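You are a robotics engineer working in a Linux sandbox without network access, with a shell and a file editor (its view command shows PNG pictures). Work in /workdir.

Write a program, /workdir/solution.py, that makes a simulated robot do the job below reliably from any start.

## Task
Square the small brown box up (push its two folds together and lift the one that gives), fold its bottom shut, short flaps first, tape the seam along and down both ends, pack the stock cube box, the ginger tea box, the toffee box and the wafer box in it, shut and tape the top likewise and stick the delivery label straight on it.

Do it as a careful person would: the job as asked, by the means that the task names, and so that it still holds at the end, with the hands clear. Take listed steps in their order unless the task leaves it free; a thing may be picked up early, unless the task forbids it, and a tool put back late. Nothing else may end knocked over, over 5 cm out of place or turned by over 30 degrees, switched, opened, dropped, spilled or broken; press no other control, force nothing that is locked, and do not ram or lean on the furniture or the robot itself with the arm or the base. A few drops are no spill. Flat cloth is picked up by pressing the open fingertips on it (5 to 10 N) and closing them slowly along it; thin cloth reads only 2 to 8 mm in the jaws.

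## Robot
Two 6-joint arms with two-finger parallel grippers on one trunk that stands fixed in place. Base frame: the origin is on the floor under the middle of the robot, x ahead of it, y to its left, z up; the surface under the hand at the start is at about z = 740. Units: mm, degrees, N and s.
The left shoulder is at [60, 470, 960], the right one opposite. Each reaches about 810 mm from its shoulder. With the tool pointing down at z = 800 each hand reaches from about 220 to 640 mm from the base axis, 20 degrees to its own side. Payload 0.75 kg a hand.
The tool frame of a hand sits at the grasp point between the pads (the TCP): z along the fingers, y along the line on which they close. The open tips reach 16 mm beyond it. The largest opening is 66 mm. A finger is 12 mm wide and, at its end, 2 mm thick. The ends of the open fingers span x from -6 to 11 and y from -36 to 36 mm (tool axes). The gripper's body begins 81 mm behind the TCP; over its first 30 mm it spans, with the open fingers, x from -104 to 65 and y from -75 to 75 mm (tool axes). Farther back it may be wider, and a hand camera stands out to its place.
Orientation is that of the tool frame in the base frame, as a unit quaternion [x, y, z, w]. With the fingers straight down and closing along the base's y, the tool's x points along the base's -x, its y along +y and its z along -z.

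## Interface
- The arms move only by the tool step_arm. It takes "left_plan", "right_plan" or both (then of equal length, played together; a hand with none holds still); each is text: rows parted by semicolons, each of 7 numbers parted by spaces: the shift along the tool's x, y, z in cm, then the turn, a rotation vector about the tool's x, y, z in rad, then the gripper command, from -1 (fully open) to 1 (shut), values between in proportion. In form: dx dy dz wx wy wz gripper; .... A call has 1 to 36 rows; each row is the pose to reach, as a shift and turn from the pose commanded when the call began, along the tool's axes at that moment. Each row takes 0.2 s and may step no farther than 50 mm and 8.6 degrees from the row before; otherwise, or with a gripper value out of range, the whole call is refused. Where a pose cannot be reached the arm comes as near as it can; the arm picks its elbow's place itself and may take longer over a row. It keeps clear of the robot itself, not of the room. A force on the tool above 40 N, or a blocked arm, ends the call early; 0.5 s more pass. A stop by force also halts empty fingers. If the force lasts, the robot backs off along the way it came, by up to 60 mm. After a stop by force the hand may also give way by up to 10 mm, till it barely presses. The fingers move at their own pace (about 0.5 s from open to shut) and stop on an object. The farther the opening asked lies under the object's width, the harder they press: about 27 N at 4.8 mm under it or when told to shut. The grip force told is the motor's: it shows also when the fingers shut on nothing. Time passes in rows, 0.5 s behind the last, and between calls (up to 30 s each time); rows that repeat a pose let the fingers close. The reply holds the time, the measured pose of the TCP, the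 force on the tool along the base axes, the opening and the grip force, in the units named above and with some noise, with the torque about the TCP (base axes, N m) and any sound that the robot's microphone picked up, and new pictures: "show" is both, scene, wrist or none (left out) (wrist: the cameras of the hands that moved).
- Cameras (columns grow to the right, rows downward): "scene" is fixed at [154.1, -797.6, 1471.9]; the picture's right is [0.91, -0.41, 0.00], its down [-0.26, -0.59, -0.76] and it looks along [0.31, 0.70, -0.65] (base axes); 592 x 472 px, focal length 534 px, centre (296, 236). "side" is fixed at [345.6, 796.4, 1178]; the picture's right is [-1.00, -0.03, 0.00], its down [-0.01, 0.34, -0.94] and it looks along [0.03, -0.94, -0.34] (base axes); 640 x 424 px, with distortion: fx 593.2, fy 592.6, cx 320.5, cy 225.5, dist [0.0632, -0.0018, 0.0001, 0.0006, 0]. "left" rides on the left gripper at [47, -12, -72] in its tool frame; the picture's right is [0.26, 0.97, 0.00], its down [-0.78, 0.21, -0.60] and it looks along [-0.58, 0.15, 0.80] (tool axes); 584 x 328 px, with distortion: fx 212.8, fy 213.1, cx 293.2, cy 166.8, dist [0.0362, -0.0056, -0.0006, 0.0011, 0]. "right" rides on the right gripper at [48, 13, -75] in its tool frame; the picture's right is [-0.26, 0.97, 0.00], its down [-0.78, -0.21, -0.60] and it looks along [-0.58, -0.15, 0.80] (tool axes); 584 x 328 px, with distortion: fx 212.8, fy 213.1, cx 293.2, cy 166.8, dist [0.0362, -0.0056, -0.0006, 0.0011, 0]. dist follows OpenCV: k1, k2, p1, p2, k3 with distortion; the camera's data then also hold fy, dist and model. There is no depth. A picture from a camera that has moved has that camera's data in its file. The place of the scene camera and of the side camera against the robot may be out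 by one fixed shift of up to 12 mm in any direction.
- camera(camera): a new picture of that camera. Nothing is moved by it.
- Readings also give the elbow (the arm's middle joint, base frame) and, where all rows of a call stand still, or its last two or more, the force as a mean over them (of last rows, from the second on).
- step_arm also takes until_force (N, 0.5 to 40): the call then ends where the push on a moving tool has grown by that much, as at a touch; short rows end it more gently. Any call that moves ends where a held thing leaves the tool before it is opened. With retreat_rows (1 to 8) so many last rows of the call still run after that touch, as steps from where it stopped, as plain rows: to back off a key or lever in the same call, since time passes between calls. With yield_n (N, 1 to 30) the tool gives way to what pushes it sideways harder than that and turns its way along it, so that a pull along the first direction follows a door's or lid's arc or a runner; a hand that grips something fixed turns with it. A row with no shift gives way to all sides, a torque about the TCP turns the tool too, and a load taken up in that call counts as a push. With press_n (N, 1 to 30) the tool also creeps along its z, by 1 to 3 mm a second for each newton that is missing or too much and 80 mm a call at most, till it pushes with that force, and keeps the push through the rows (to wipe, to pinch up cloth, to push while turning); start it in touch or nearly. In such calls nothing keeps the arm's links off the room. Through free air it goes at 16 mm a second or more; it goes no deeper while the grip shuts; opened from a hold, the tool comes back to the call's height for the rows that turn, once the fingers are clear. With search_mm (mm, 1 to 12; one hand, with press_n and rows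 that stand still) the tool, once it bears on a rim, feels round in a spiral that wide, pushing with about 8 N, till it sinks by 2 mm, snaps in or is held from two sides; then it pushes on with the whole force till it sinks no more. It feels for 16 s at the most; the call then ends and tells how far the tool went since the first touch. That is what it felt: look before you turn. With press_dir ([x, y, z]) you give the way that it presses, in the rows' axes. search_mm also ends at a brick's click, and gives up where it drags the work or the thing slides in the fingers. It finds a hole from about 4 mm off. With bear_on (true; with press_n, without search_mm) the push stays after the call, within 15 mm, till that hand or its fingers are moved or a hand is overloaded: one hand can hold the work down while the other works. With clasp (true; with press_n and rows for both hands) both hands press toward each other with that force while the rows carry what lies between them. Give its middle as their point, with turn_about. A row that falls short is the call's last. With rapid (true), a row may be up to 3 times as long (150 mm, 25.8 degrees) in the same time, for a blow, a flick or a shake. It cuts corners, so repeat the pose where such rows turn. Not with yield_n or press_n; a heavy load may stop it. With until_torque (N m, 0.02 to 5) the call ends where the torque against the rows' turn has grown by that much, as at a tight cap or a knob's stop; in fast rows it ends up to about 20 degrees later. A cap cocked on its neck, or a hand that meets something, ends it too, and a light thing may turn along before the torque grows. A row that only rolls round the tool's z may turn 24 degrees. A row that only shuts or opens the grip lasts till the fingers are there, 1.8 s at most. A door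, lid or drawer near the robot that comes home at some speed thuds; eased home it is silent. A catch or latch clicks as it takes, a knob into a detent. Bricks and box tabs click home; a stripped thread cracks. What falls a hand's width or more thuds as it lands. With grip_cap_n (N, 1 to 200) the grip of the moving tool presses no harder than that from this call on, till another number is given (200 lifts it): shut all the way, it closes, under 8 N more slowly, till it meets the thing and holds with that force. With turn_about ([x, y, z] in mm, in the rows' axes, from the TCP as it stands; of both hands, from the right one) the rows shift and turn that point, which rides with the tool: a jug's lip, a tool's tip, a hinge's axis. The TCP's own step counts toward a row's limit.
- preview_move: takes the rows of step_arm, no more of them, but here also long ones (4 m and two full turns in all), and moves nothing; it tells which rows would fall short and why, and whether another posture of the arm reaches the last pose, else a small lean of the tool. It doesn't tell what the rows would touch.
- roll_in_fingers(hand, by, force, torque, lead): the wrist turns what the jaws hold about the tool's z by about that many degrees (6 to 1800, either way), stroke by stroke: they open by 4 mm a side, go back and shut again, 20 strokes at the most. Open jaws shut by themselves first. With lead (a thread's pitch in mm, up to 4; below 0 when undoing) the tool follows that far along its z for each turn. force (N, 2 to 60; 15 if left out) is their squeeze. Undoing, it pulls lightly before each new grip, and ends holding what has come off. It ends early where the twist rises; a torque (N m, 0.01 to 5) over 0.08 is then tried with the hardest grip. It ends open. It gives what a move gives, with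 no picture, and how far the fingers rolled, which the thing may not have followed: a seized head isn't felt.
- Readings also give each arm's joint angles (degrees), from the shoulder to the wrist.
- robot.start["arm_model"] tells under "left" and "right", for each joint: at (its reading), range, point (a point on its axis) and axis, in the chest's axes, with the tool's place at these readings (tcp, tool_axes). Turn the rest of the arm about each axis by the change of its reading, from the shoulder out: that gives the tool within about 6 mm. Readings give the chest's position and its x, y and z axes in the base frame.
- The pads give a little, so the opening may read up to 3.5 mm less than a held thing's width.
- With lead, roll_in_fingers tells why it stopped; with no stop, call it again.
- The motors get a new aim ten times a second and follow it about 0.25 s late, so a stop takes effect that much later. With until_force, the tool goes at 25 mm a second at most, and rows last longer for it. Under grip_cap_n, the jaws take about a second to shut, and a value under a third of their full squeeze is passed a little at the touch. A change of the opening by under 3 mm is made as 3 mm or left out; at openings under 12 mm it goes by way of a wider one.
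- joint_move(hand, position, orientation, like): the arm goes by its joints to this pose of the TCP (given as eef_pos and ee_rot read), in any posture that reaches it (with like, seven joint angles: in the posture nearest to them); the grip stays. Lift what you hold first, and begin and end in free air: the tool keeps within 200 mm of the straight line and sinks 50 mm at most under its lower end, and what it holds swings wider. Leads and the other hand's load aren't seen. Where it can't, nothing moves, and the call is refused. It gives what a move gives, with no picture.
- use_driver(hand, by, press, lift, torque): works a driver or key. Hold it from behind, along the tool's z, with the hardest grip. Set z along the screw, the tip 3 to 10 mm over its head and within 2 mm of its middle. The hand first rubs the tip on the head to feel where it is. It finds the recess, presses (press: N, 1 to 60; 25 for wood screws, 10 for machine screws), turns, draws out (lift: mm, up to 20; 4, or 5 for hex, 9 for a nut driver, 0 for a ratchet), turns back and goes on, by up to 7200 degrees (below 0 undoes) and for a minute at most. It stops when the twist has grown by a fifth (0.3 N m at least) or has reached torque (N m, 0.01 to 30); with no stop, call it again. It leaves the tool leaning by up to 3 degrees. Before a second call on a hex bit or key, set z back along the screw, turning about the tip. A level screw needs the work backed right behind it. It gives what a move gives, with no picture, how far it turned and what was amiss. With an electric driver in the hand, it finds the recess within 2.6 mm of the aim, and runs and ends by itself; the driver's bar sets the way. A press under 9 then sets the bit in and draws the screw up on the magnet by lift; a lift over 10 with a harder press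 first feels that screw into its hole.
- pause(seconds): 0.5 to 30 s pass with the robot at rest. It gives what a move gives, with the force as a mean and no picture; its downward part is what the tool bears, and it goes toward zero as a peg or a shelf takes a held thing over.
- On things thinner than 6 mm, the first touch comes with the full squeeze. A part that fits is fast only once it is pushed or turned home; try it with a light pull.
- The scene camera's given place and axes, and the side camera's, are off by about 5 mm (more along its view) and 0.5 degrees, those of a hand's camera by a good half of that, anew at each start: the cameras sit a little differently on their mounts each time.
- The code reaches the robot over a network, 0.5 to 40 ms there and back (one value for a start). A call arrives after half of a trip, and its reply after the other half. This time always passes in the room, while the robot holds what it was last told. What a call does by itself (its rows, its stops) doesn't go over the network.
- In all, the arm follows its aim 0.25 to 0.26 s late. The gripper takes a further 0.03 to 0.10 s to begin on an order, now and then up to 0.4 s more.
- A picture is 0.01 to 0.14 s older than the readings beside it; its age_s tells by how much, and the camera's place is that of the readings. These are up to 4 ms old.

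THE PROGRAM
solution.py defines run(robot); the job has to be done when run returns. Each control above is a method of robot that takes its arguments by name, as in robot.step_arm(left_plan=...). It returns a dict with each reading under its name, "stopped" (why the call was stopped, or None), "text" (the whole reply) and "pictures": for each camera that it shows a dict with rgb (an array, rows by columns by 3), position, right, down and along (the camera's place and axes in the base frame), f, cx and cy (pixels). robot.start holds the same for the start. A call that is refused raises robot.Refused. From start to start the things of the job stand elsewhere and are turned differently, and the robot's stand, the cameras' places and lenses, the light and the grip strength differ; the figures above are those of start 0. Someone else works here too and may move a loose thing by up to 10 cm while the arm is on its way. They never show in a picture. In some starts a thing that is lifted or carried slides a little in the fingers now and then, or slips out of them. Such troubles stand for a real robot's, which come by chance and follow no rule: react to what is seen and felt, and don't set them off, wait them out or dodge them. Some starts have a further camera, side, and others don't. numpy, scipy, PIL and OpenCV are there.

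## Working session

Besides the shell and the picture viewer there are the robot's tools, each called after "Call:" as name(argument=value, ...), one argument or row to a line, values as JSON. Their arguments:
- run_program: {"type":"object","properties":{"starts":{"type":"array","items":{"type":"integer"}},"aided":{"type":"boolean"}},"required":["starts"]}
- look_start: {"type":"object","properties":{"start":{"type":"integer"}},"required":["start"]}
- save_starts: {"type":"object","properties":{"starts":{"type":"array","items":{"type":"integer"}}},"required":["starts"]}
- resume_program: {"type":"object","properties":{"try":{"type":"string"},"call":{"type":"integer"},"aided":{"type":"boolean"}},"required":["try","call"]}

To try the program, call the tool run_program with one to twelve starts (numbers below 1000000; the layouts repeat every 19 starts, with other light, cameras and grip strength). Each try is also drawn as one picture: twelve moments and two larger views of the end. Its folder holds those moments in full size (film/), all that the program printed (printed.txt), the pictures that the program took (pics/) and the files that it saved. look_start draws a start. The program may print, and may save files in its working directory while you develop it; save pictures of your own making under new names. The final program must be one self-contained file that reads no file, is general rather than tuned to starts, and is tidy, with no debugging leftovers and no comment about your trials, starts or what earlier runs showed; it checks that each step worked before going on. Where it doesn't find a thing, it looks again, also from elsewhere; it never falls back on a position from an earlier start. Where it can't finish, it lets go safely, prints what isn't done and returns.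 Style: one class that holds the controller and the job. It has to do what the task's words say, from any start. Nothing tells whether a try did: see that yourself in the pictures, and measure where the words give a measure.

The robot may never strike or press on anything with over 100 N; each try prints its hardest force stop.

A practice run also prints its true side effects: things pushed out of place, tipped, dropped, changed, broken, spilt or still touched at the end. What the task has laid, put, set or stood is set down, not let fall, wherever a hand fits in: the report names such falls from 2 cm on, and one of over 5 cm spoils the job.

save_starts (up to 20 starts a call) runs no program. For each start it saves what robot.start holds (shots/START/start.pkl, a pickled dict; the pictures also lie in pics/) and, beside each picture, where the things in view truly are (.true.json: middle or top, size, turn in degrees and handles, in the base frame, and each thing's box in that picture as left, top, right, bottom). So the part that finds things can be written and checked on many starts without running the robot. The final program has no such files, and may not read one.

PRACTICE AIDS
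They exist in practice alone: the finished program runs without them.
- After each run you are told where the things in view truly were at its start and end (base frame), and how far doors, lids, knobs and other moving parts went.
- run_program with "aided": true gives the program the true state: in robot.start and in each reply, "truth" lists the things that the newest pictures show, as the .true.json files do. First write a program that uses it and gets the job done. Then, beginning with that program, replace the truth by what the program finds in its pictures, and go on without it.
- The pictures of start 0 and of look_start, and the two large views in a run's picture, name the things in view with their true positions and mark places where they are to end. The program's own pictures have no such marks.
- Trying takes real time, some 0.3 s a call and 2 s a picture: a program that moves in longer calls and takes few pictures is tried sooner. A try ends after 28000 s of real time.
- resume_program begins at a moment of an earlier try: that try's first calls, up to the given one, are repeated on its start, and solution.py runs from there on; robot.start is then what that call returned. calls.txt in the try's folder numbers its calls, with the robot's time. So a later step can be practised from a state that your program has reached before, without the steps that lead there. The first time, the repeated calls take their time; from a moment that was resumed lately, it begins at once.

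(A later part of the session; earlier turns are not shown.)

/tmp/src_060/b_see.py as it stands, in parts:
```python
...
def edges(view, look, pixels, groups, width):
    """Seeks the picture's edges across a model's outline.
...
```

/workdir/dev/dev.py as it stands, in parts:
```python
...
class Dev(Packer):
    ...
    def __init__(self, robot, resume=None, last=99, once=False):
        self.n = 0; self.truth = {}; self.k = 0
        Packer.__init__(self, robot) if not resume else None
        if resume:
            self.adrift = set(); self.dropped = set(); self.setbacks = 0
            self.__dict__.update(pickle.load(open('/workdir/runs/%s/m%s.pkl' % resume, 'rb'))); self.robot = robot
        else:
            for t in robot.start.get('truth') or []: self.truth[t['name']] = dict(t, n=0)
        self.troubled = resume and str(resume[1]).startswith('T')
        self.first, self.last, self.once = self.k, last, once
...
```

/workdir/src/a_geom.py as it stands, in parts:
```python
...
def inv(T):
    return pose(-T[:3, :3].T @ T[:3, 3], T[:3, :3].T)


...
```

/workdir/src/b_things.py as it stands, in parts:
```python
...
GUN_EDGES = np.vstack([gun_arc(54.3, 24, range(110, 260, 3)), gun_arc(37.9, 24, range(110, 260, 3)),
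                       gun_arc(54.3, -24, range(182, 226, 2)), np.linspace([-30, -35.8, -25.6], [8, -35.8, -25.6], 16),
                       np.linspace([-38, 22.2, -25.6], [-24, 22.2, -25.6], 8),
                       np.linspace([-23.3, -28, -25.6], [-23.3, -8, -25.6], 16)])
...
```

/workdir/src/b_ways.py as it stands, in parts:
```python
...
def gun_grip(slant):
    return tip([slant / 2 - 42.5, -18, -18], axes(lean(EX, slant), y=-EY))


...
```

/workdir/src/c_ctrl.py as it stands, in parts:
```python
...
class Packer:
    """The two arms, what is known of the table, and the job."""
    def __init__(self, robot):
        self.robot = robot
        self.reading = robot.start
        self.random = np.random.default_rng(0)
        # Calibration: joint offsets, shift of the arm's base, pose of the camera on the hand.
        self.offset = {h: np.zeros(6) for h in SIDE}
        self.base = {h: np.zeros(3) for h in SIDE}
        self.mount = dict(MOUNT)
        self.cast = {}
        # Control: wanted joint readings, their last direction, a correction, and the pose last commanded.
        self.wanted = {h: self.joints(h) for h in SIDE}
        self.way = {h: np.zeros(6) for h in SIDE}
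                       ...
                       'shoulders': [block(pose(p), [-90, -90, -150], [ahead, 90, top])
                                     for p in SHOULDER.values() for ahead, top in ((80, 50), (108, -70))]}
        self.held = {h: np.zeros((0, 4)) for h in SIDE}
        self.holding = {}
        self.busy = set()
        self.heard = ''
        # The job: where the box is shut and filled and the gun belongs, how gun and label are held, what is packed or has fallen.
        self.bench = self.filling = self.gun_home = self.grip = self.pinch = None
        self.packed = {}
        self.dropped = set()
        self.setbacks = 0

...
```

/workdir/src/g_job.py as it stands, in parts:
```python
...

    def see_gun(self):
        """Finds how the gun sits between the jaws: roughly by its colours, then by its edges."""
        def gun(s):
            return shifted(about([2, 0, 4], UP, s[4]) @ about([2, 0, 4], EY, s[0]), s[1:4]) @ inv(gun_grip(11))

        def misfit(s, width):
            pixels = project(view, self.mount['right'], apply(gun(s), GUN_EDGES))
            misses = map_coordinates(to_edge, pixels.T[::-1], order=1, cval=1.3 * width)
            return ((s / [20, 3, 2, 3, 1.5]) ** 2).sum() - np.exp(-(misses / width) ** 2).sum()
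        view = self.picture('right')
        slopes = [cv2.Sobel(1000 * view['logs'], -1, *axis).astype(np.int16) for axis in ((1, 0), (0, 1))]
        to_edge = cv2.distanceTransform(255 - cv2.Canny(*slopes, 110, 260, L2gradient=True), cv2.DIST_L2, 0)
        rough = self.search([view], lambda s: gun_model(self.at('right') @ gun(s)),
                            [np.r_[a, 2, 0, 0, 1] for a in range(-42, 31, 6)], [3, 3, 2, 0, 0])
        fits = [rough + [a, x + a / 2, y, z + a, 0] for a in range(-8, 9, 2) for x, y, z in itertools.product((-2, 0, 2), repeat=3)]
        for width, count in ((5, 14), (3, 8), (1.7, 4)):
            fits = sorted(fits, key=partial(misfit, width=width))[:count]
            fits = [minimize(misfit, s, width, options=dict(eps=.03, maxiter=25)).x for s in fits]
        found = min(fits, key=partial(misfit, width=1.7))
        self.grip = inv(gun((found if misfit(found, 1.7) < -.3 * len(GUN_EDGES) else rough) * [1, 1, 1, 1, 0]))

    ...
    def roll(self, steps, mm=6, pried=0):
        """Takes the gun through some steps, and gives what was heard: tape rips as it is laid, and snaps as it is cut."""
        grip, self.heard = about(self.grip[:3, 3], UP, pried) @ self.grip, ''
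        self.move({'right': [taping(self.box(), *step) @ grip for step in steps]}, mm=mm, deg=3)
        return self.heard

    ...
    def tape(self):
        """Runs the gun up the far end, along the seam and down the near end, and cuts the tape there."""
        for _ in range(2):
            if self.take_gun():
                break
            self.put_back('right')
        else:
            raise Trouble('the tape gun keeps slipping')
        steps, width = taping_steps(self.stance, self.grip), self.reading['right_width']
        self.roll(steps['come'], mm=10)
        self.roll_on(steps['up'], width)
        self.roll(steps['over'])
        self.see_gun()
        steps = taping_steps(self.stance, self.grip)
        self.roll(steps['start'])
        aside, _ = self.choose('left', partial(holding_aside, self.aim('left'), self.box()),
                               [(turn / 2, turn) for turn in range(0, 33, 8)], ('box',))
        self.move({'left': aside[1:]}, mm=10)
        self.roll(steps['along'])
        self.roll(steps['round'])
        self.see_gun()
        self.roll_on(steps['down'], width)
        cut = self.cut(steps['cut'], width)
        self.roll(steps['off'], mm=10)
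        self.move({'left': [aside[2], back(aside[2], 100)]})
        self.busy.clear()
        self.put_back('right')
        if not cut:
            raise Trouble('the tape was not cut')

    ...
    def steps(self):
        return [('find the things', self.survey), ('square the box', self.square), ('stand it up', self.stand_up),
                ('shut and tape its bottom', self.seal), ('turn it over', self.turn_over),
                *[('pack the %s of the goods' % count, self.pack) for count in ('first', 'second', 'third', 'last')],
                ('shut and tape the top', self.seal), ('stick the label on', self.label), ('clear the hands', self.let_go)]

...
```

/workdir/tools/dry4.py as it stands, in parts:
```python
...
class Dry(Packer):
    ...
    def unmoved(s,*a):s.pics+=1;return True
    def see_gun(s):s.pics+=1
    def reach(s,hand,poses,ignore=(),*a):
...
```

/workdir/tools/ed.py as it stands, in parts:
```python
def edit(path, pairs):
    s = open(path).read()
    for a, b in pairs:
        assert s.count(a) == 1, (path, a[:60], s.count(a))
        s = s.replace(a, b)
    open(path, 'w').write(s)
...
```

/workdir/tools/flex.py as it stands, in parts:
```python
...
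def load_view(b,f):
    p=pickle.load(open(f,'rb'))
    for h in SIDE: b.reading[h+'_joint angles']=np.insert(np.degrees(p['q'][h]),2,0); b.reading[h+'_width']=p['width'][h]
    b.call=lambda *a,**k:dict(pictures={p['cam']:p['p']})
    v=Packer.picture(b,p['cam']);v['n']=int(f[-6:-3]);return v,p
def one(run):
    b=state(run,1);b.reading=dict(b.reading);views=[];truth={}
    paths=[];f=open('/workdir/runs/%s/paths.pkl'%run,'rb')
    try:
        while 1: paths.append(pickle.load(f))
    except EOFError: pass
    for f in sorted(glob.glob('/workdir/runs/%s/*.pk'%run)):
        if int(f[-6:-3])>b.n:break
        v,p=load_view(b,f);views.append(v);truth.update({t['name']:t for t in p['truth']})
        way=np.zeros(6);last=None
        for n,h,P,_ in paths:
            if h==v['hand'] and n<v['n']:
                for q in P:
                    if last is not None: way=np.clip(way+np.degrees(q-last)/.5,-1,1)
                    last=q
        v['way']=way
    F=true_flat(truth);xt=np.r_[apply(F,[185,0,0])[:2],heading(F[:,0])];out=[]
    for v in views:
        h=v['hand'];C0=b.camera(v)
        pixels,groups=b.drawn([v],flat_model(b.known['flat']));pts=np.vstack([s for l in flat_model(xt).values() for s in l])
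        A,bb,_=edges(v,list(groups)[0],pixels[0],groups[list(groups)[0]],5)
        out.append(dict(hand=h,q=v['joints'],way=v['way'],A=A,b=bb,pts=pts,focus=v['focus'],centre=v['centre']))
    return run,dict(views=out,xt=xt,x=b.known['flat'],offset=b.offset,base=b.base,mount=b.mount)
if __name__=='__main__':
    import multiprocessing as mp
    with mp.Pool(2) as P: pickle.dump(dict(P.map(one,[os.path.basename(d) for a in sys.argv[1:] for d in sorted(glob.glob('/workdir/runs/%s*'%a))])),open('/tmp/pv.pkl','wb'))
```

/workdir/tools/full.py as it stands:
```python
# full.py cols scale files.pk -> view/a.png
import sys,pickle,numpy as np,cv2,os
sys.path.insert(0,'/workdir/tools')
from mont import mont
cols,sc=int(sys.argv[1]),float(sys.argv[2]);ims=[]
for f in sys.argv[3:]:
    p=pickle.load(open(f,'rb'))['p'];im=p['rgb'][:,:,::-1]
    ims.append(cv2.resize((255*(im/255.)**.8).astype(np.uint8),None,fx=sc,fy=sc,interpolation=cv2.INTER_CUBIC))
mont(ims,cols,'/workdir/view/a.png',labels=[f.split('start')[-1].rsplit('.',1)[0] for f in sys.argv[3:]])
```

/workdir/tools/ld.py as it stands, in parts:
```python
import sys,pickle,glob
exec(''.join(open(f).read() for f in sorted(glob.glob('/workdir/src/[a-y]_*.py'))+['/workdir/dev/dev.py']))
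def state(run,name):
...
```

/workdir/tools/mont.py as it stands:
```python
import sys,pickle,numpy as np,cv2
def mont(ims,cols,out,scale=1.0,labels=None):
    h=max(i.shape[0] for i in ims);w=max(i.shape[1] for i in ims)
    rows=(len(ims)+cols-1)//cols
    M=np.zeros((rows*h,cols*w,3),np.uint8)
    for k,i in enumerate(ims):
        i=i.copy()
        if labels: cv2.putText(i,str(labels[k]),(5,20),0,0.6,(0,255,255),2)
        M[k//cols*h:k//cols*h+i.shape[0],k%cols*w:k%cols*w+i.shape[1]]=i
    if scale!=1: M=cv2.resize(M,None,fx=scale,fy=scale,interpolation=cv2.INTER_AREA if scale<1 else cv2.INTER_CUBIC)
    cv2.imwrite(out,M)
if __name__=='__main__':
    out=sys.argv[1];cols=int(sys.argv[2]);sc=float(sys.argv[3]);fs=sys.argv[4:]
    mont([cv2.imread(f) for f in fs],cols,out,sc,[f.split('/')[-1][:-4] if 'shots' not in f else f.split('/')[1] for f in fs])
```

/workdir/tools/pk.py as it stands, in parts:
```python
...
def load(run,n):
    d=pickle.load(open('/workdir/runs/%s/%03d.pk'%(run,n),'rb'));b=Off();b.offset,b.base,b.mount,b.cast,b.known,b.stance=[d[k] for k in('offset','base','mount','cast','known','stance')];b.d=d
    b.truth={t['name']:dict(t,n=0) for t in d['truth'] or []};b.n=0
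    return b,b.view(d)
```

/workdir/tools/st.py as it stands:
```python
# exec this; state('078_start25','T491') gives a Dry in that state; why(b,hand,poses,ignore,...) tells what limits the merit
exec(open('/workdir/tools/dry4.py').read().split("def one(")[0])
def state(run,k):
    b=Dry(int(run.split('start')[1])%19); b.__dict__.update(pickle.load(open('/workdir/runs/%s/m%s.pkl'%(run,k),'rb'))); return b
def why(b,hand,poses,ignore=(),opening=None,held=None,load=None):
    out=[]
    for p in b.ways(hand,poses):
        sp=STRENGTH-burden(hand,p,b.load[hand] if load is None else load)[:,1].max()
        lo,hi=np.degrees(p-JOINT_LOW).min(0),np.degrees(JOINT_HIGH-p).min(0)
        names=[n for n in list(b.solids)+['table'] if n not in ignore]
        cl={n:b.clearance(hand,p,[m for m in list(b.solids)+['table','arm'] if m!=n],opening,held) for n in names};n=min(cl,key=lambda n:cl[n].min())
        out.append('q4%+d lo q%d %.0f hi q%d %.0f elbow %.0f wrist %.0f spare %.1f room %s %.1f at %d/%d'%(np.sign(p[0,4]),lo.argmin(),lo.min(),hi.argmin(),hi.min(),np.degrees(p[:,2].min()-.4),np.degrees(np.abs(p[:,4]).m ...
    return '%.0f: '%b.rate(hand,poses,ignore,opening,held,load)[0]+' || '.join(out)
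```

View /workdir/view/a.png

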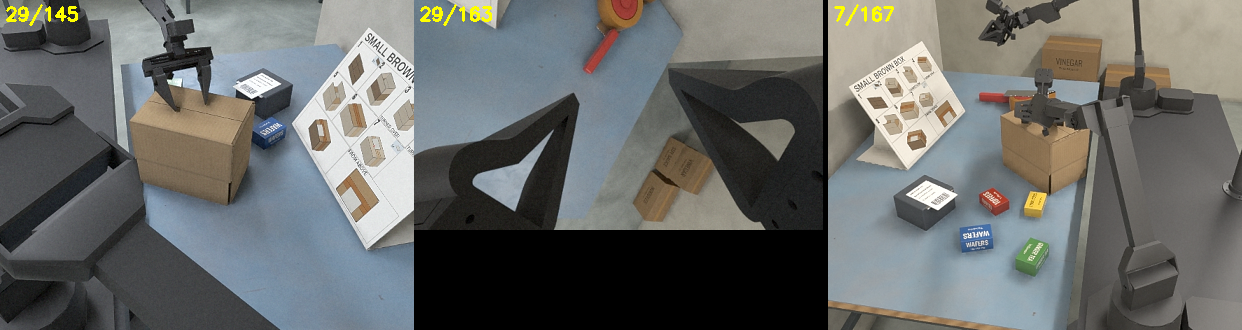

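```bash
cd /workdir && for r in 078_start22 078_start32 075_start30 078_start36 078_start21; do grep -E "fold_in/move:(1679|$(grep -n 'hold\[2:\]' runs/$r/solution.py 2>/dev/null | cut -d: -f1))\b" runs/$r/log.txt | sed -E 's/ \| (stock|ginge|toffe|wafer).*//; s/seal.*move//' | cut -c1-150 | head -4; done; ./lg 078_start22 150 200 'travel.*\| *$|fit |reach/' | cut -c1-220 | tail -42
```

```text
99 :1679 t=269 | R [336 -161 913] e[2 0 4] F[2 3 2] w65.7 | lbf 92 rbf 82 | small [374 -57 866] y147 t90
125 :1679 t=331 | R [342 -175 912] e[1 0 3] F[2 4 2] w65.8 | bbf -1 lbf 93 rbf 90 | small [381 -74 866] y149 t90
140 :1679 t=375 | R [336 -174 911] e[2 -0 2] F[3 4 3] w66.0 | bbf -3 lbf 97 rbf 77 | small [374 -62 868] y147 t91
170 :1679 t=467 | R [347 -163 912] e[2 -1 3] F[3 3 2] w65.8 | lbf 94 rbf 88 | small [388 -63 866] y147 t90
427 :1679 t=1174 | R [351 -162 840] e[3 0 5] F[4 3 1] w65.5 | ltf 82 rtf 92 | small [386 -54 792] y-33 t90
450 :1679 t=1254 | R [337 -158 839] e[3 -1 4] F[4 4 2] w65.8 | ltf 84 rtf 92 | small [373 -52 792] y-33 t90
124 :1640 t=341 | R [339 -162 909] e[-0 -0 -0] F[3 4 2] w66.0 | lbf 97 rbf 91 | small [376 -51 866] y149 t90
490 :1640 t=1330 | R [362 -170 842] e[5 -1 7] F[4 2 2] w65.3 | ltf 84 rtf 87 | small [393 -57 792] y-33 t90
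153 :1679 t=369 | R [347 -162 912] e[3 -2 3] F[5 4 6] w65.4 | lbf 95 rbf 59 | small [382 -40 867] y148 t90
182 :1679 t=454 | R [348 -164 912] e[4 -2 3] F[5 4 5] w65.3 | lbf 95 rbf 60 | small [376 -44 867] y150 t90
209 :1679 t=542 | R [340 -161 914] e[4 -2 5] F[5 3 6] w65.0 | lbf 90 rbf 58 | small [373 -44 866] y147 t90
254 :1679 t=666 | R [352 -164 912] e[4 -3 3] F[4 3 4] w65.1 | btf 10 lbf 93 rbf 59 | small [378 -48 866] y149 t90
148 :1679 t=354 | R [343 -165 909] e[2 -0 -0] F[4 4 2] w65.9 | lbf 98 rbf 93 | small [380 -60 866] y150 t90
152 take_gun/take:1301 R [389 -528 767] e[0 -1 1] F[0 -1 2] w43.9
153 take/jaws:1302 R [388 -528 766] e[-1 -1 0] F[0 -1 5] w22.0 g22
154 tape/take_gun:1761 R [397 -588 856] e[-2 0 -2] F[0 0 -7] w21.8 red t [439 -587 861] y11 t73
155 tape/take_gun:1761 R [399 -589 885] e[0 -1 -3] F[0 1 -6] w21.8 red t [441 -588 889] y12 t78
161 tape/roll:1769 R [606 -278 953] e[-1 0 0] F[-1 0 -2] w21.8 phi 150 t90 roller [133 -10 22] fk [134 -2 18] box [4 -7 0]
162 roll_on/roll:1769 R [594 -276 953] e[6 -11 0] F[12 -4 -5] w22.6 phi 145 t91 roller [129 -12 8] fk [124 -1 14] box [4 -7 0]
> 162 heard: rip
163 roll_on/roll:1769 R [604 -280 968] e[4 -7 -1] F[6 -2 -7] w23.0 phi 153 t91 roller [130 -12 47] fk [125 -1 61] box [4 -7 0]
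> 163 heard: rip
164 tape/roll:1769 R [506 -217 1110] e[0 1 -2] F[6 0 -4] w21.8 phi 108 t91 roller [106 -5 77] fk [105 0 78] box [4 -7 0]
> 164 heard: rip
166 tape/roll:1769 R [425 -173 1113] e[0 -1 14] F[4 0 6] w21.8 phi 96 t86 roller [48 -23 67] fk [56 6 65] box [4 -7 0]
167 seal/tape:1810 L [405 -85 935] e[3 -6 42] F[2 -3 18] w65.8
168 tape/roll:1769 R [298 -100 1111] e[1 -3 12] F[3 1 5] w21.8 phi 98 t86 roller [-103 -22 68] fk [-94 5 64] box [4 -7 0]
> 168 heard: snap, rip
169 tape/roll:1769 R [158 -72 1100] e[0 0 -2] F[1 -3 -5] w22.0 phi 66 t98 roller [-136 -23 54] fk [-130 0 62] box [4 -7 0]
170 tape/roll:1769 R [76 33 971] e[1 -2 -1] F[1 -3 -3] w22.0 phi 9 t90 roller [-128 -24 47] fk [-128 0 57] box [4 -7 0]
172 roll_on/roll:1769 R [82 29 966] e[-10 3 1] F[-7 6 -6] w23.0 phi 13 t92 roller [-124 -8 28] fk [-119 3 51] box [4 -7 0]
> 172 heard: rip
173 roll_on/roll:1769 R [80 30 942] e[-9 2 4] F[-5 2 -2] w23.1 phi 10 t92 roller [-124 -8 12] fk [-119 3 37] box [4 -7 0]
174 roll_on/roll:1769 R [68 40 963] e[-2 1 -2] F[0 0 -7] w23.1 phi 8 t92 roller [-137 -10 40] fk [-133 1 65] box [4 -7 0]
175 roll_on/roll:1769 R [85 28 966] e[-10 4 1] F[-7 6 -7] w23.1 small [384 -72 866] y150 t90 phi 9 t92 roller [-117 -11 41] fk [-112 3 68] box [11 -8 0]
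> 175 heard: rip
176 roll_on/roll:1769 R [88 25 941] e[-11 3 2] F[-6 4 -2] w23.4 phi 12 t92 roller [-118 -13 6] fk [-110 3 36] box [11 -8 0]
> 176 heard: rip
177 seal/tape/cut/<genexpr>/roll:1769 R [169 -40 1038] e[0 -1 -3] F[0 3 -5] w24.1 phi 60 t92 roller [-125 -20 -3] fk [-91 -1 13] box [11 -8 0]
178 seal/tape/cut/<genexpr>/roll:1769 R [168 -39 1042] e[-4 1 1] F[-3 7 -3] w24.3 phi 59 t93 roller [-122 -15 2] fk [-87 2 20] box [11 -8 0]
> 178 heard: snap
179 tape/roll:1769 R [137 -18 1083] e[0 2 -3] F[0 1 -7] w24.3 phi 68 t92 roller [-187 -15 35] fk [-152 2 46] box [11 -8 0]
180 seal/tape:1817 L [434 -3 1012] e[0 1 -1] F[6 -5 0]
185 put_back/put:1315 R [380 -514 767] e[0 0 2] F[0 0 -1] w21.8 red t [423 -506 771] y-1 t1
186 put/settle:1316 R [381 -514 766] e[0 0 1] F[-1 0 1] w21.8
187 put_back/put:1317 R [390 -527 765] e[1 0 0] F[-3 0 1] w22.0 red t [424 -504 769] y19 t0
188 put/jaws:1319 R [390 -526 764] e[0 0 -2] F[-2 0 2] w43.9 g0
189 put_back/put:1320 R [389 -528 874] e[0 -1 -2] F[-1 0 -2] w43.9
HUE 1 [-1 5 11 12 12 11] [77 19 4 6 -6 -4]
HUE 1 [13 17 15 15] [0 -8 -8 -10]
HUE 0 [-6 -10 -12 -1 -3 -4 -2 -4 -4 -5 -4 -3 -3 -3 -1 -3 -3 -2 -1] [-2 1 -7 -14 -8 -13 -15 -14 -10 -8 -9 -15 -15 -18 -25 -21 -14 -7 -10]
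HUE 0 [37 17 -6 -5 -4 -3 0 -2] [-19 -22 -6 -9 -16 -9 -14 -14]
HUE 0 [-6 -4 -2 -3 -1 -1 -3 -1 -2 0] [-6 -11 -15 -10 -13 -11 -10 -14 -19 -11]
TROUBLE 199 shut and tape its bottom Trouble('the tape has gaps') ['seal:1854']
MARK T200 call 200
```

```bash
cd /workdir && cat > tools/gunfit5.py <<'E'
# gunfit5.py runs: see_gun on all stored pictures, in order
exec(open('/workdir/tools/flex.py').read().split("def one(run)")[0])
def one(run):
    b=state(run,1);b.reading=dict(b.reading);o=[]
    for f in sorted(glob.glob('/workdir/runs/%s/*.pk'%run)):
        w=pickle.load(open(f,'rb'))['where']
        if 'see_gun' not in w: continue
        v,p=load_view(b,f);b.picture=lambda h:v;L={}
        def tr(fr,ev,a):
            if fr.f_code.co_name=='see_gun' and ev=='return':L.update(fr.f_locals)
        if 'take_gun' in w: b.grip=gun_grip(15);b.seat=None;o.append('\n  ')
        sys.setprofile(tr);Packer.see_gun(b);sys.setprofile(None)
        o.append('%d r%.1f f%s %.2f;'%(v['n'],L['rough'][0],np.round(L['found'],1),L['misfit'](L['found'],1.7)/len(GUN_EDGES)))
    return run+re.sub(' +',' ',' '.join(o))
if __name__=='__main__':
    import multiprocessing as mp
    with mp.Pool(2) as P:
        for r in P.imap(one,[os.path.basename(d) for a in sys.argv[1:] for d in sorted(glob.glob('/workdir/runs/%s*'%a))]):print(r)
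E
time python3 tools/gunfit5.py 078 075
```

```text
078_start21
 182 r-42.0 f[-51.4 -3.5 -0.1 -3. 1.3] -0.38; 187 r-42.0 f[-49. -6.3 1.1 -2.1 1. ] -0.52; 193 r-42.0 f[-50.6 -1.4 0.5 -1.3 -0.2] -0.33;
078_start22
 160 r-42.0 f[-44.8 0.4 -2. -1.6 -0.1] -0.59; 165 r-42.0 f[-42.6 0. -2.8 -1. 0.9] -0.63; 171 r-42.0 f[-50. -2.9 -2.4 -1.6 -0.5] -0.66; 
 226 r-42.0 f[-43.6 -0.3 -2.1 -0.1 -0.1] -0.58; 231 r-42.0 f[-50.8 -2.3 -2.5 -2. 0.4] -0.63; 237 r-42.0 f[-48.6 -4. -1.8 0.6 -1.4] -0.63;
078_start25
 172 r-42.0 f[-47.1 -2.5 -2.1 -4.1 -0.1] -0.53; 177 r-42.0 f[-43.6 -2.7 -3. -1.5 -0.1] -0.66; 183 r-42.0 f[-62.7 -1.9 0.7 1.2 -0.2] -0.53;
078_start28
078_start29
 139 r-42.0 f[-45.7 2.3 -1.5 -1.5 0.7] -0.52;
078_start32
 205 r-42.0 f[-42.3 -1.2 -0.9 -0.4 1.3] -0.25; 210 r-42.0 f[-41.2 -1.1 -2. 1.1 1.3] -0.28; 216 r-42.0 f[-43.7 -0.4 -1.6 -1.5 0.6] -0.25; 
 484 r-42.0 f[-43.3 -0.3 -2.4 -1.7 0.6] -0.26; 489 r-42.0 f[-45.8 1.9 -2.1 -3.7 -0.1] -0.28; 495 r-42.0 f[-41.2 1.7 1.4 -0.1 -0.9] -0.26;
078_start36
075_start17
075_start27
 168 r-42.0 f[-40.9 -2.3 -0.7 -0.4 -0.1] -0.25; 173 r-42.0 f[-32.7 -2.6 -0. 1.8 -0.2] -0.29; 179 r-42.0 f[-35.1 -3.1 2. 2. -0.6] -0.30; 
 225 r-42.0 f[-44.9 -2.9 -1.3 -3.1 0.1] -0.24; 230 r-42.0 f[-41.5 -0.8 0.2 1.6 0.9] -0.27; 236 r-42.0 f[-46.7 1.3 -1.7 -1.4 -0.6] -0.27; 
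 283 r-42.0 f[-36.5 8.1 -0.2 1. 1.4] -0.26; 288 r-42.0 f[-37.2 6. -0.8 2.4 1. ] -0.29; 294 r-42.0 f[-24.8 -4.8 -0.6 -4.6 1.7] -0.40;
075_start30
 158 r-42.0 f[-40.6 1.9 -0.4 0.6 0.1] -0.27; 163 r-42.0 f[-40.6 1. -2.3 1.4 1. ] -0.29; 169 r-42.0 f[-36.9 4.8 -0.5 -1.3 0.3] -0.28; 
 259 r-42.0 f[-41.1 -0.9 -2.1 -1.4 -0.3] -0.27; 264 r-42.0 f[-43.1 1.1 -2.1 -2. -0.4] -0.28; 270 r-42.0 f[-40.5 3.5 0.2 -0.3 0.1] -0.28;
075_start7
 173 r-42.0 f[-43.2 0.3 -1.1 1.6 1.3] -0.31; 178 r-42.0 f[-41.8 -4.4 -0.6 0.8 -1.1] -0.52; 184 r-42.0 f[-36.3 1. 0.9 0.2 -0.3] -0.32; 
 434 r-42.0 f[-52.7 -0.5 -1.2 0.1 -0.5] -0.37; 439 r-42.0 f[-40.3 -3.2 -0.7 0.7 -1.9] -0.46; 445 r-42.0 f[-45.2 -1.6 -0.4 -1.8 1.2] -0.29;
real	1m11.013s
user	2m5.909s
sys	0m0.492s
```

```bash
cd /workdir && sed -i "s/^def one(run):/del Dry.search,Dry.cover\ndef one(run):/" tools/gunfit5.py && time python3 tools/gunfit5.py 078 075
```

```text
078_start21
 182 r-3.4 f[-5.5 1.9 0.7 -4.6 0.6] -0.65; 187 r-1.1 f[-5.3 1.6 0.3 -4.5 0.1] -0.63; 193 r-0.8 f[-2.5 1. 0.4 -5.5 2.2] -0.64;
078_start22
 160 r-3.0 f[-5.8 0.7 -1.3 -0.9 0.3] -0.68; 165 r-3.1 f[-11.4 -1.2 -2.8 1.1 -0.9] -0.60; 171 r-2.2 f[-6.7 1.1 -1.2 -0.3 1.1] -0.65; 
 226 r-3.8 f[-6.3 1.4 -1.1 -3.6 0.2] -0.66; 231 r-3.8 f[-6. 0.3 -2. -1.1 1.1] -0.60; 237 r3.0 f[-3.6 1. -1.3 -3.7 2.3] -0.61;
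078_start25
 172 r-3.0 f[-4.3 -1.4 -1.5 1.9 0.9] -0.73; 177 r0.0 f[-5.1 0.1 -1.9 2.3 -0.1] -0.68; 183 r-7.1 f[-3.1 -0.3 -1.4 1.7 2.6] -0.69;
078_start28
078_start29
 139 r-5.6 f[-9.9 1.9 -0.8 -4. 0.6] -0.69;
078_start32
 205 r-1.9 f[-4.8 -0.2 -1.1 -3.5 0.5] -0.72; 210 r-0.3 f[-4.7 -0.2 -1.4 -3.2 0. ] -0.70; 216 r-1.5 f[-3.8 -0.5 -1.3 -3.9 1.2] -0.71; 
 484 r-2.3 f[-4.5 -1.1 -1.4 -4. 0.9] -0.73; 489 r-0.4 f[-4.1 -1.3 -1.3 -3.5 0.1] -0.72; 495 r1.5 f[-2.7 -0.8 -0.2 -4.2 0.6] -0.69;
078_start36
075_start17
075_start27
 168 r-2.2 f[-4.6 2.4 -0.2 -2.3 0.9] -0.69; 173 r-2.6 f[-4.3 2.2 -0.6 -2. 0.7] -0.68; 179 r-2.6 f[-3.5 1.8 -0.4 -2.4 1.6] -0.67; 
 225 r-1.9 f[-3.9 0.7 -0.2 -0.8 0.8] -0.73; 230 r-0.8 f[-3.1 0.9 -0.3 -0. 0.5] -0.69; 236 r0.0 f[-2.5 0.3 -0.2 -1.3 1.6] -0.69; 
 283 r-9.8 f[-3.4 1.1 1.5 10.1 1.3] -0.54; 288 r-6.0 f[-3.5 1.2 1. 9.4 0.5] -0.55; 294 r-10.5 f[-3.4 0.9 0.8 9.7 2.1] -0.55;
075_start30
 158 r1.1 f[-0.8 2.3 -2.1 -1.9 0.6] -0.65; 163 r2.2 f[-0.5 2.3 -2.3 -1.7 0.4] -0.63; 169 r2.2 f[ 0.6 2.4 -1.7 -1.9 0.8] -0.64; 
 259 r0.7 f[-0.6 0.8 -1.6 -1.5 0.3] -0.66; 264 r2.3 f[-0.4 0.8 -1.7 -1.4 0.2] -0.63; 270 r0.8 f[-0.9 0.5 -1.8 -2.5 0.8] -0.66;
075_start7
 173 r-3.4 f[-6.1 1.5 0.1 -2.2 0.4] -0.69; 178 r-6.8 f[-9.2 3.1 -0.3 -1.5 0.3] -0.64; 184 r-5.9 f[-6.9 2.6 -0.5 -1.8 2.9] -0.60; 
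 434 r-3.0 f[-5.2 -0.2 0.4 -1. 0.1] -0.68; 439 r-4.9 f[-8.3 1.5 -0.5 -1. 0.4] -0.67; 445 r-4.9 f[-5.7 1.2 -0.3 -1.2 2.5] -0.64;
real	1m9.896s
user	2m2.590s
sys	0m0.246s
```

```bash
cd /workdir && cat > /tmp/a.py <<'E'
s=open('tools/gunfit5.py').read()
s=s.replace("""        o.append('%d r%.1f f%s %.2f;'%(v['n'],L['rough'][0],np.round(L['found'],1),L['misfit'](L['found'],1.7)/len(GUN_EDGES)))""",
"""        if 'take_gun' in w: s0=L['found']
        m=lambda s:L['misfit'](s,3)/len(GUN_EDGES)
        k=lambda s:min(m(np.r_[s[:4],p]) for p in np.arange(-3,5,.5))-m(L['found'])
        o.append('%d %.1f keep %.2f (turn3 %.2f %.2f slide3 %.2f %.2f);'%(v['n'],L['found'][0],k(s0),k(s0+[3,0,0,0,0]),k(s0-[3,0,0,0,0]),k(s0+[0,3,0,0,0]),k(s0+[0,0,0,3,0])))""")
exec(s)
E
python3 /tmp/a.py 078_start2[125] 075_start7 075_start27
```

```text
078_start21
 182 -5.5 keep 0.00 (turn3 0.12 0.12 slide3 0.38 0.14); 187 -5.3 keep 0.02 (turn3 0.11 0.12 slide3 0.24 0.11); 193 -2.5 keep 0.19 (turn3 0.13 0.26 slide3 0.40 0.23);
078_start22
 160 -5.8 keep 0.01 (turn3 0.12 0.07 slide3 0.18 0.09); 165 -11.4 keep 0.05 (turn3 0.08 0.04 slide3 0.15 0.05); 171 -6.7 keep 0.04 (turn3 0.16 0.05 slide3 0.14 0.03); 
 226 -6.3 keep 0.01 (turn3 0.13 0.07 slide3 0.17 0.06); 231 -6.0 keep 0.07 (turn3 0.10 0.06 slide3 0.12 0.06); 237 -3.6 keep 0.06 (turn3 0.02 0.06 slide3 0.11 0.02);
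078_start25
 172 -4.3 keep 0.00 (turn3 0.18 0.12 slide3 0.27 0.13); 177 -5.1 keep 0.14 (turn3 0.14 0.10 slide3 0.11 0.14); 183 -3.1 keep 0.16 (turn3 0.22 0.17 slide3 0.18 0.17);
075_start7
 173 -6.1 keep 0.00 (turn3 0.13 0.14 slide3 0.36 0.13); 178 -9.2 keep 0.16 (turn3 0.14 0.12 slide3 0.14 0.12); 184 -6.9 keep 0.15 (turn3 0.24 0.13 slide3 0.19 0.18); 
 434 -5.2 keep 0.00 (turn3 0.14 0.15 slide3 0.31 0.16); 439 -8.3 keep 0.18 (turn3 0.18 0.18 slide3 0.11 0.17); 445 -5.7 keep 0.22 (turn3 0.27 0.21 slide3 0.21 0.23);
075_start27
 168 -4.6 keep 0.00 (turn3 0.17 0.18 slide3 0.43 0.16); 173 -4.3 keep 0.03 (turn3 0.18 0.22 slide3 0.40 0.16); 179 -3.5 keep 0.12 (turn3 0.07 0.25 slide3 0.41 0.24); 
 225 -3.9 keep 0.01 (turn3 0.18 0.20 slide3 0.43 0.16); 230 -3.1 keep 0.01 (turn3 0.19 0.20 slide3 0.39 0.15); 236 -2.5 keep 0.13 (turn3 0.03 0.24 slide3 0.38 0.25); 
 283 -3.4 keep 0.01 (turn3 0.11 0.14 slide3 0.39 0.10); 288 -3.5 keep 0.02 (turn3 0.09 0.15 slide3 0.35 0.13); 294 -3.4 keep 0.02 (turn3 0.09 0.12 slide3 0.36 0.13);
```

```bash
cd /workdir && cat tools/ed.py && python3 - <<'E'
exec(open('tools/ed.py').read())
edit('src/g_job.py',[
('''    def see_gun(self):
        """Finds how the gun sits between the jaws: roughly by its colours, then by its edges."""''',
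'''    def see_gun(self, again=False):
        """Finds how the gun sits between the jaws: roughly by its colours, then by its edges. It seldom slides again."""'''),
('''            return ((s / [20, 3, 2, 3, 1.5]) ** 2).sum() - np.exp(-(misses / width) ** 2).sum()''',
'''            slid = again * min((((s - self.seat) / [.8, 1, 2, 1, 9]) ** 2).sum(), 30)
            return slid + ((s / [20, 3, 2, 3, 1.5]) ** 2).sum() - np.exp(-(misses / width) ** 2).sum()'''),
('''            fits = sorted(fits, key=partial(misfit, width=width))[:count]
''','''            fits = sorted(fits, key=partial(misfit, width=width))[:count] + [self.seat]
'''),
('''        self.grip = inv(gun((found if misfit(found, 1.7) < -.3 * len(GUN_EDGES) else rough) * [1, 1, 1, 1, 0]))''',
'''        self.seat = found if misfit(found, 1.7) < -.3 * len(GUN_EDGES) else rough
        self.grip = inv(gun(self.seat * [1, 1, 1, 1, 0]))'''),
('''        self.roll(steps['over'])
        self.see_gun()''','''        self.roll(steps['over'])
        self.see_gun(again=True)'''),
('''        self.roll(steps['round'])
        self.see_gun()''','''        self.roll(steps['round'])
        self.see_gun(again=True)''')])
edit('src/c_ctrl.py',[('''        self.packed = {}
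        self.dropped = set()''','''        self.seat = np.zeros(5)
        self.packed, self.dropped = {}, {}''')])
edit('dev/dev.py',[("self.dropped = set(); self.setbacks = 0","self.seat = np.zeros(5); self.setbacks = 0"),("self.robot = robot\n","self.robot = robot\n            if isinstance(self.dropped, set): self.dropped = dict.fromkeys(self.dropped, 'right')\n")])
edit('tools/gunfit5.py',[("b.seat=None","b.seat=np.zeros(5)"),("Packer.see_gun(b)","Packer.see_gun(b,'take_gun' not in w)")])
edit('tools/dry4.py',[("def see_gun(s):","def see_gun(s,**k):")])
E
python3 tools/gunfit5.py 078_start2[125] 075_start7 075_start27
```

```text
def edit(path, pairs):
    s = open(path).read()
    for a, b in pairs:
        assert s.count(a) == 1, (path, a[:60], s.count(a))
        s = s.replace(a, b)
    open(path, 'w').write(s)
def between(path, first, last, new):
    s = open(path).read(); i = s.index(first); j = s.index(last, i) if last else len(s)
    open(path, 'w').write(s[:i] + new + s[j:])
078_start21
 182 r-3.4 f[-5.5 1.9 0.7 -4.6 0.6] -0.65; 187 r-1.1 f[-5.3 1.6 0.3 -4.6 0.1] -0.63; 193 r-0.8 f[-2.8 0.9 0. -5.5 2.3] -0.63;
078_start22
 160 r-3.0 f[-5.8 0.7 -1.3 -0.9 0.3] -0.68; 165 r-3.1 f[-6.8 1.2 -1.6 -0.9 -0.1] -0.67; 171 r-2.2 f[-6.2 0.9 -1.4 -0.8 1.8] -0.67; 
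 226 r-3.8 f[-6.3 1.4 -1.1 -3.6 0.2] -0.66; 231 r-3.8 f[-7.8 1.8 -1.5 -3.5 0.2] -0.65; 237 r3.0 f[-8. 2.3 -1.8 -2.6 1.2] -0.59;
078_start25
 172 r-3.0 f[-4.3 -1.4 -1.5 1.9 0.9] -0.73; 177 r0.0 f[-4.9 0.1 -1.9 2.3 -0. ] -0.68; 183 r-7.1 f[-3.3 -0.4 -1.6 1.9 2.5] -0.68;
075_start7
 173 r-3.4 f[-6.1 1.5 0.1 -2.2 0.4] -0.69; 178 r-6.8 f[-8.4 3.1 -0.5 -1.4 0.7] -0.62; 184 r-5.9 f[-7.1 2.6 -0.5 -1.9 2.9] -0.59; 
 434 r-3.0 f[-5.2 -0.3 0.4 -1. 0.1] -0.68; 439 r-4.9 f[-7.7 1.5 -0.7 -1. 0.9] -0.67; 445 r-4.9 f[-5.9 1.1 -0.2 -1.3 2.5] -0.63;
075_start27
 168 r-2.2 f[-4.6 2.4 -0.2 -2.3 0.9] -0.69; 173 r-2.6 f[-4.3 2.2 -0.6 -2. 0.6] -0.68; 179 r-2.6 f[-3.4 1.9 -0.4 -2.3 1.6] -0.68; 
 225 r-1.9 f[-3.9 0.7 -0.2 -0.8 0.8] -0.73; 230 r-0.8 f[-3.8 0.6 -0.5 -0.6 0.6] -0.69; 236 r0.0 f[-2.5 0.2 -0.5 -1.3 1.9] -0.70; 
 283 r-9.8 f[-3.4 1.1 1.5 10.1 1.3] -0.54; 288 r-6.0 f[-3.4 1.2 1. 9.5 0.5] -0.55; 294 r-10.5 f[-3.5 0.9 0.9 9.8 2.1] -0.54;
```

```bash
cd /workdir && python3 tools/full.py 3 .7 runs/078_start29/151.pk runs/078_start29/155.pk runs/078_start29/164.pk; ./lg 078_start29 150 156 xxx | cut -c1-170
```

```text
150 see/travel:1186 R [170 -254 1118] e[0 0 3] F[2 2 4] w65.5
fit 151 see/fit:1192 [353.1 -96. -32.4 -1.2 89.9 90. 88.6 90.5] hits [98] of [137] doubt 0.6
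SAW inverted [353 -96 -32 -1 90 90 89 90] error [0 9 1]
152 reach/travel:1006 L [346 -53 1024] e[-1 -1 2] F[-3 3 0] w65.5
153 seal/shut:1704 L [339 -78 932] e[4 -7 37] F[0 0 16] w65.7 fbf 90 lbf 90 rbf 90
154 seal/shut/<genexpr>/see/travel:1186 R [171 -224 1097] e[0 -2 0] F[-1 -2 -2] w65.5
fit 155 seal/shut/<genexpr>/see/fit:1192 [352.1 -98.3 -32.7 -0.2 90. 90.2 90. 89.8] hits [74] of [109] doubt 0.5
SAW inverted [352 -98 -33 0 90 90 90 90] error [-1 7 0]
156 see/travel:1186 R [531 -617 954] e[-1 0 1] F[-5 0 -1] w65.5
```

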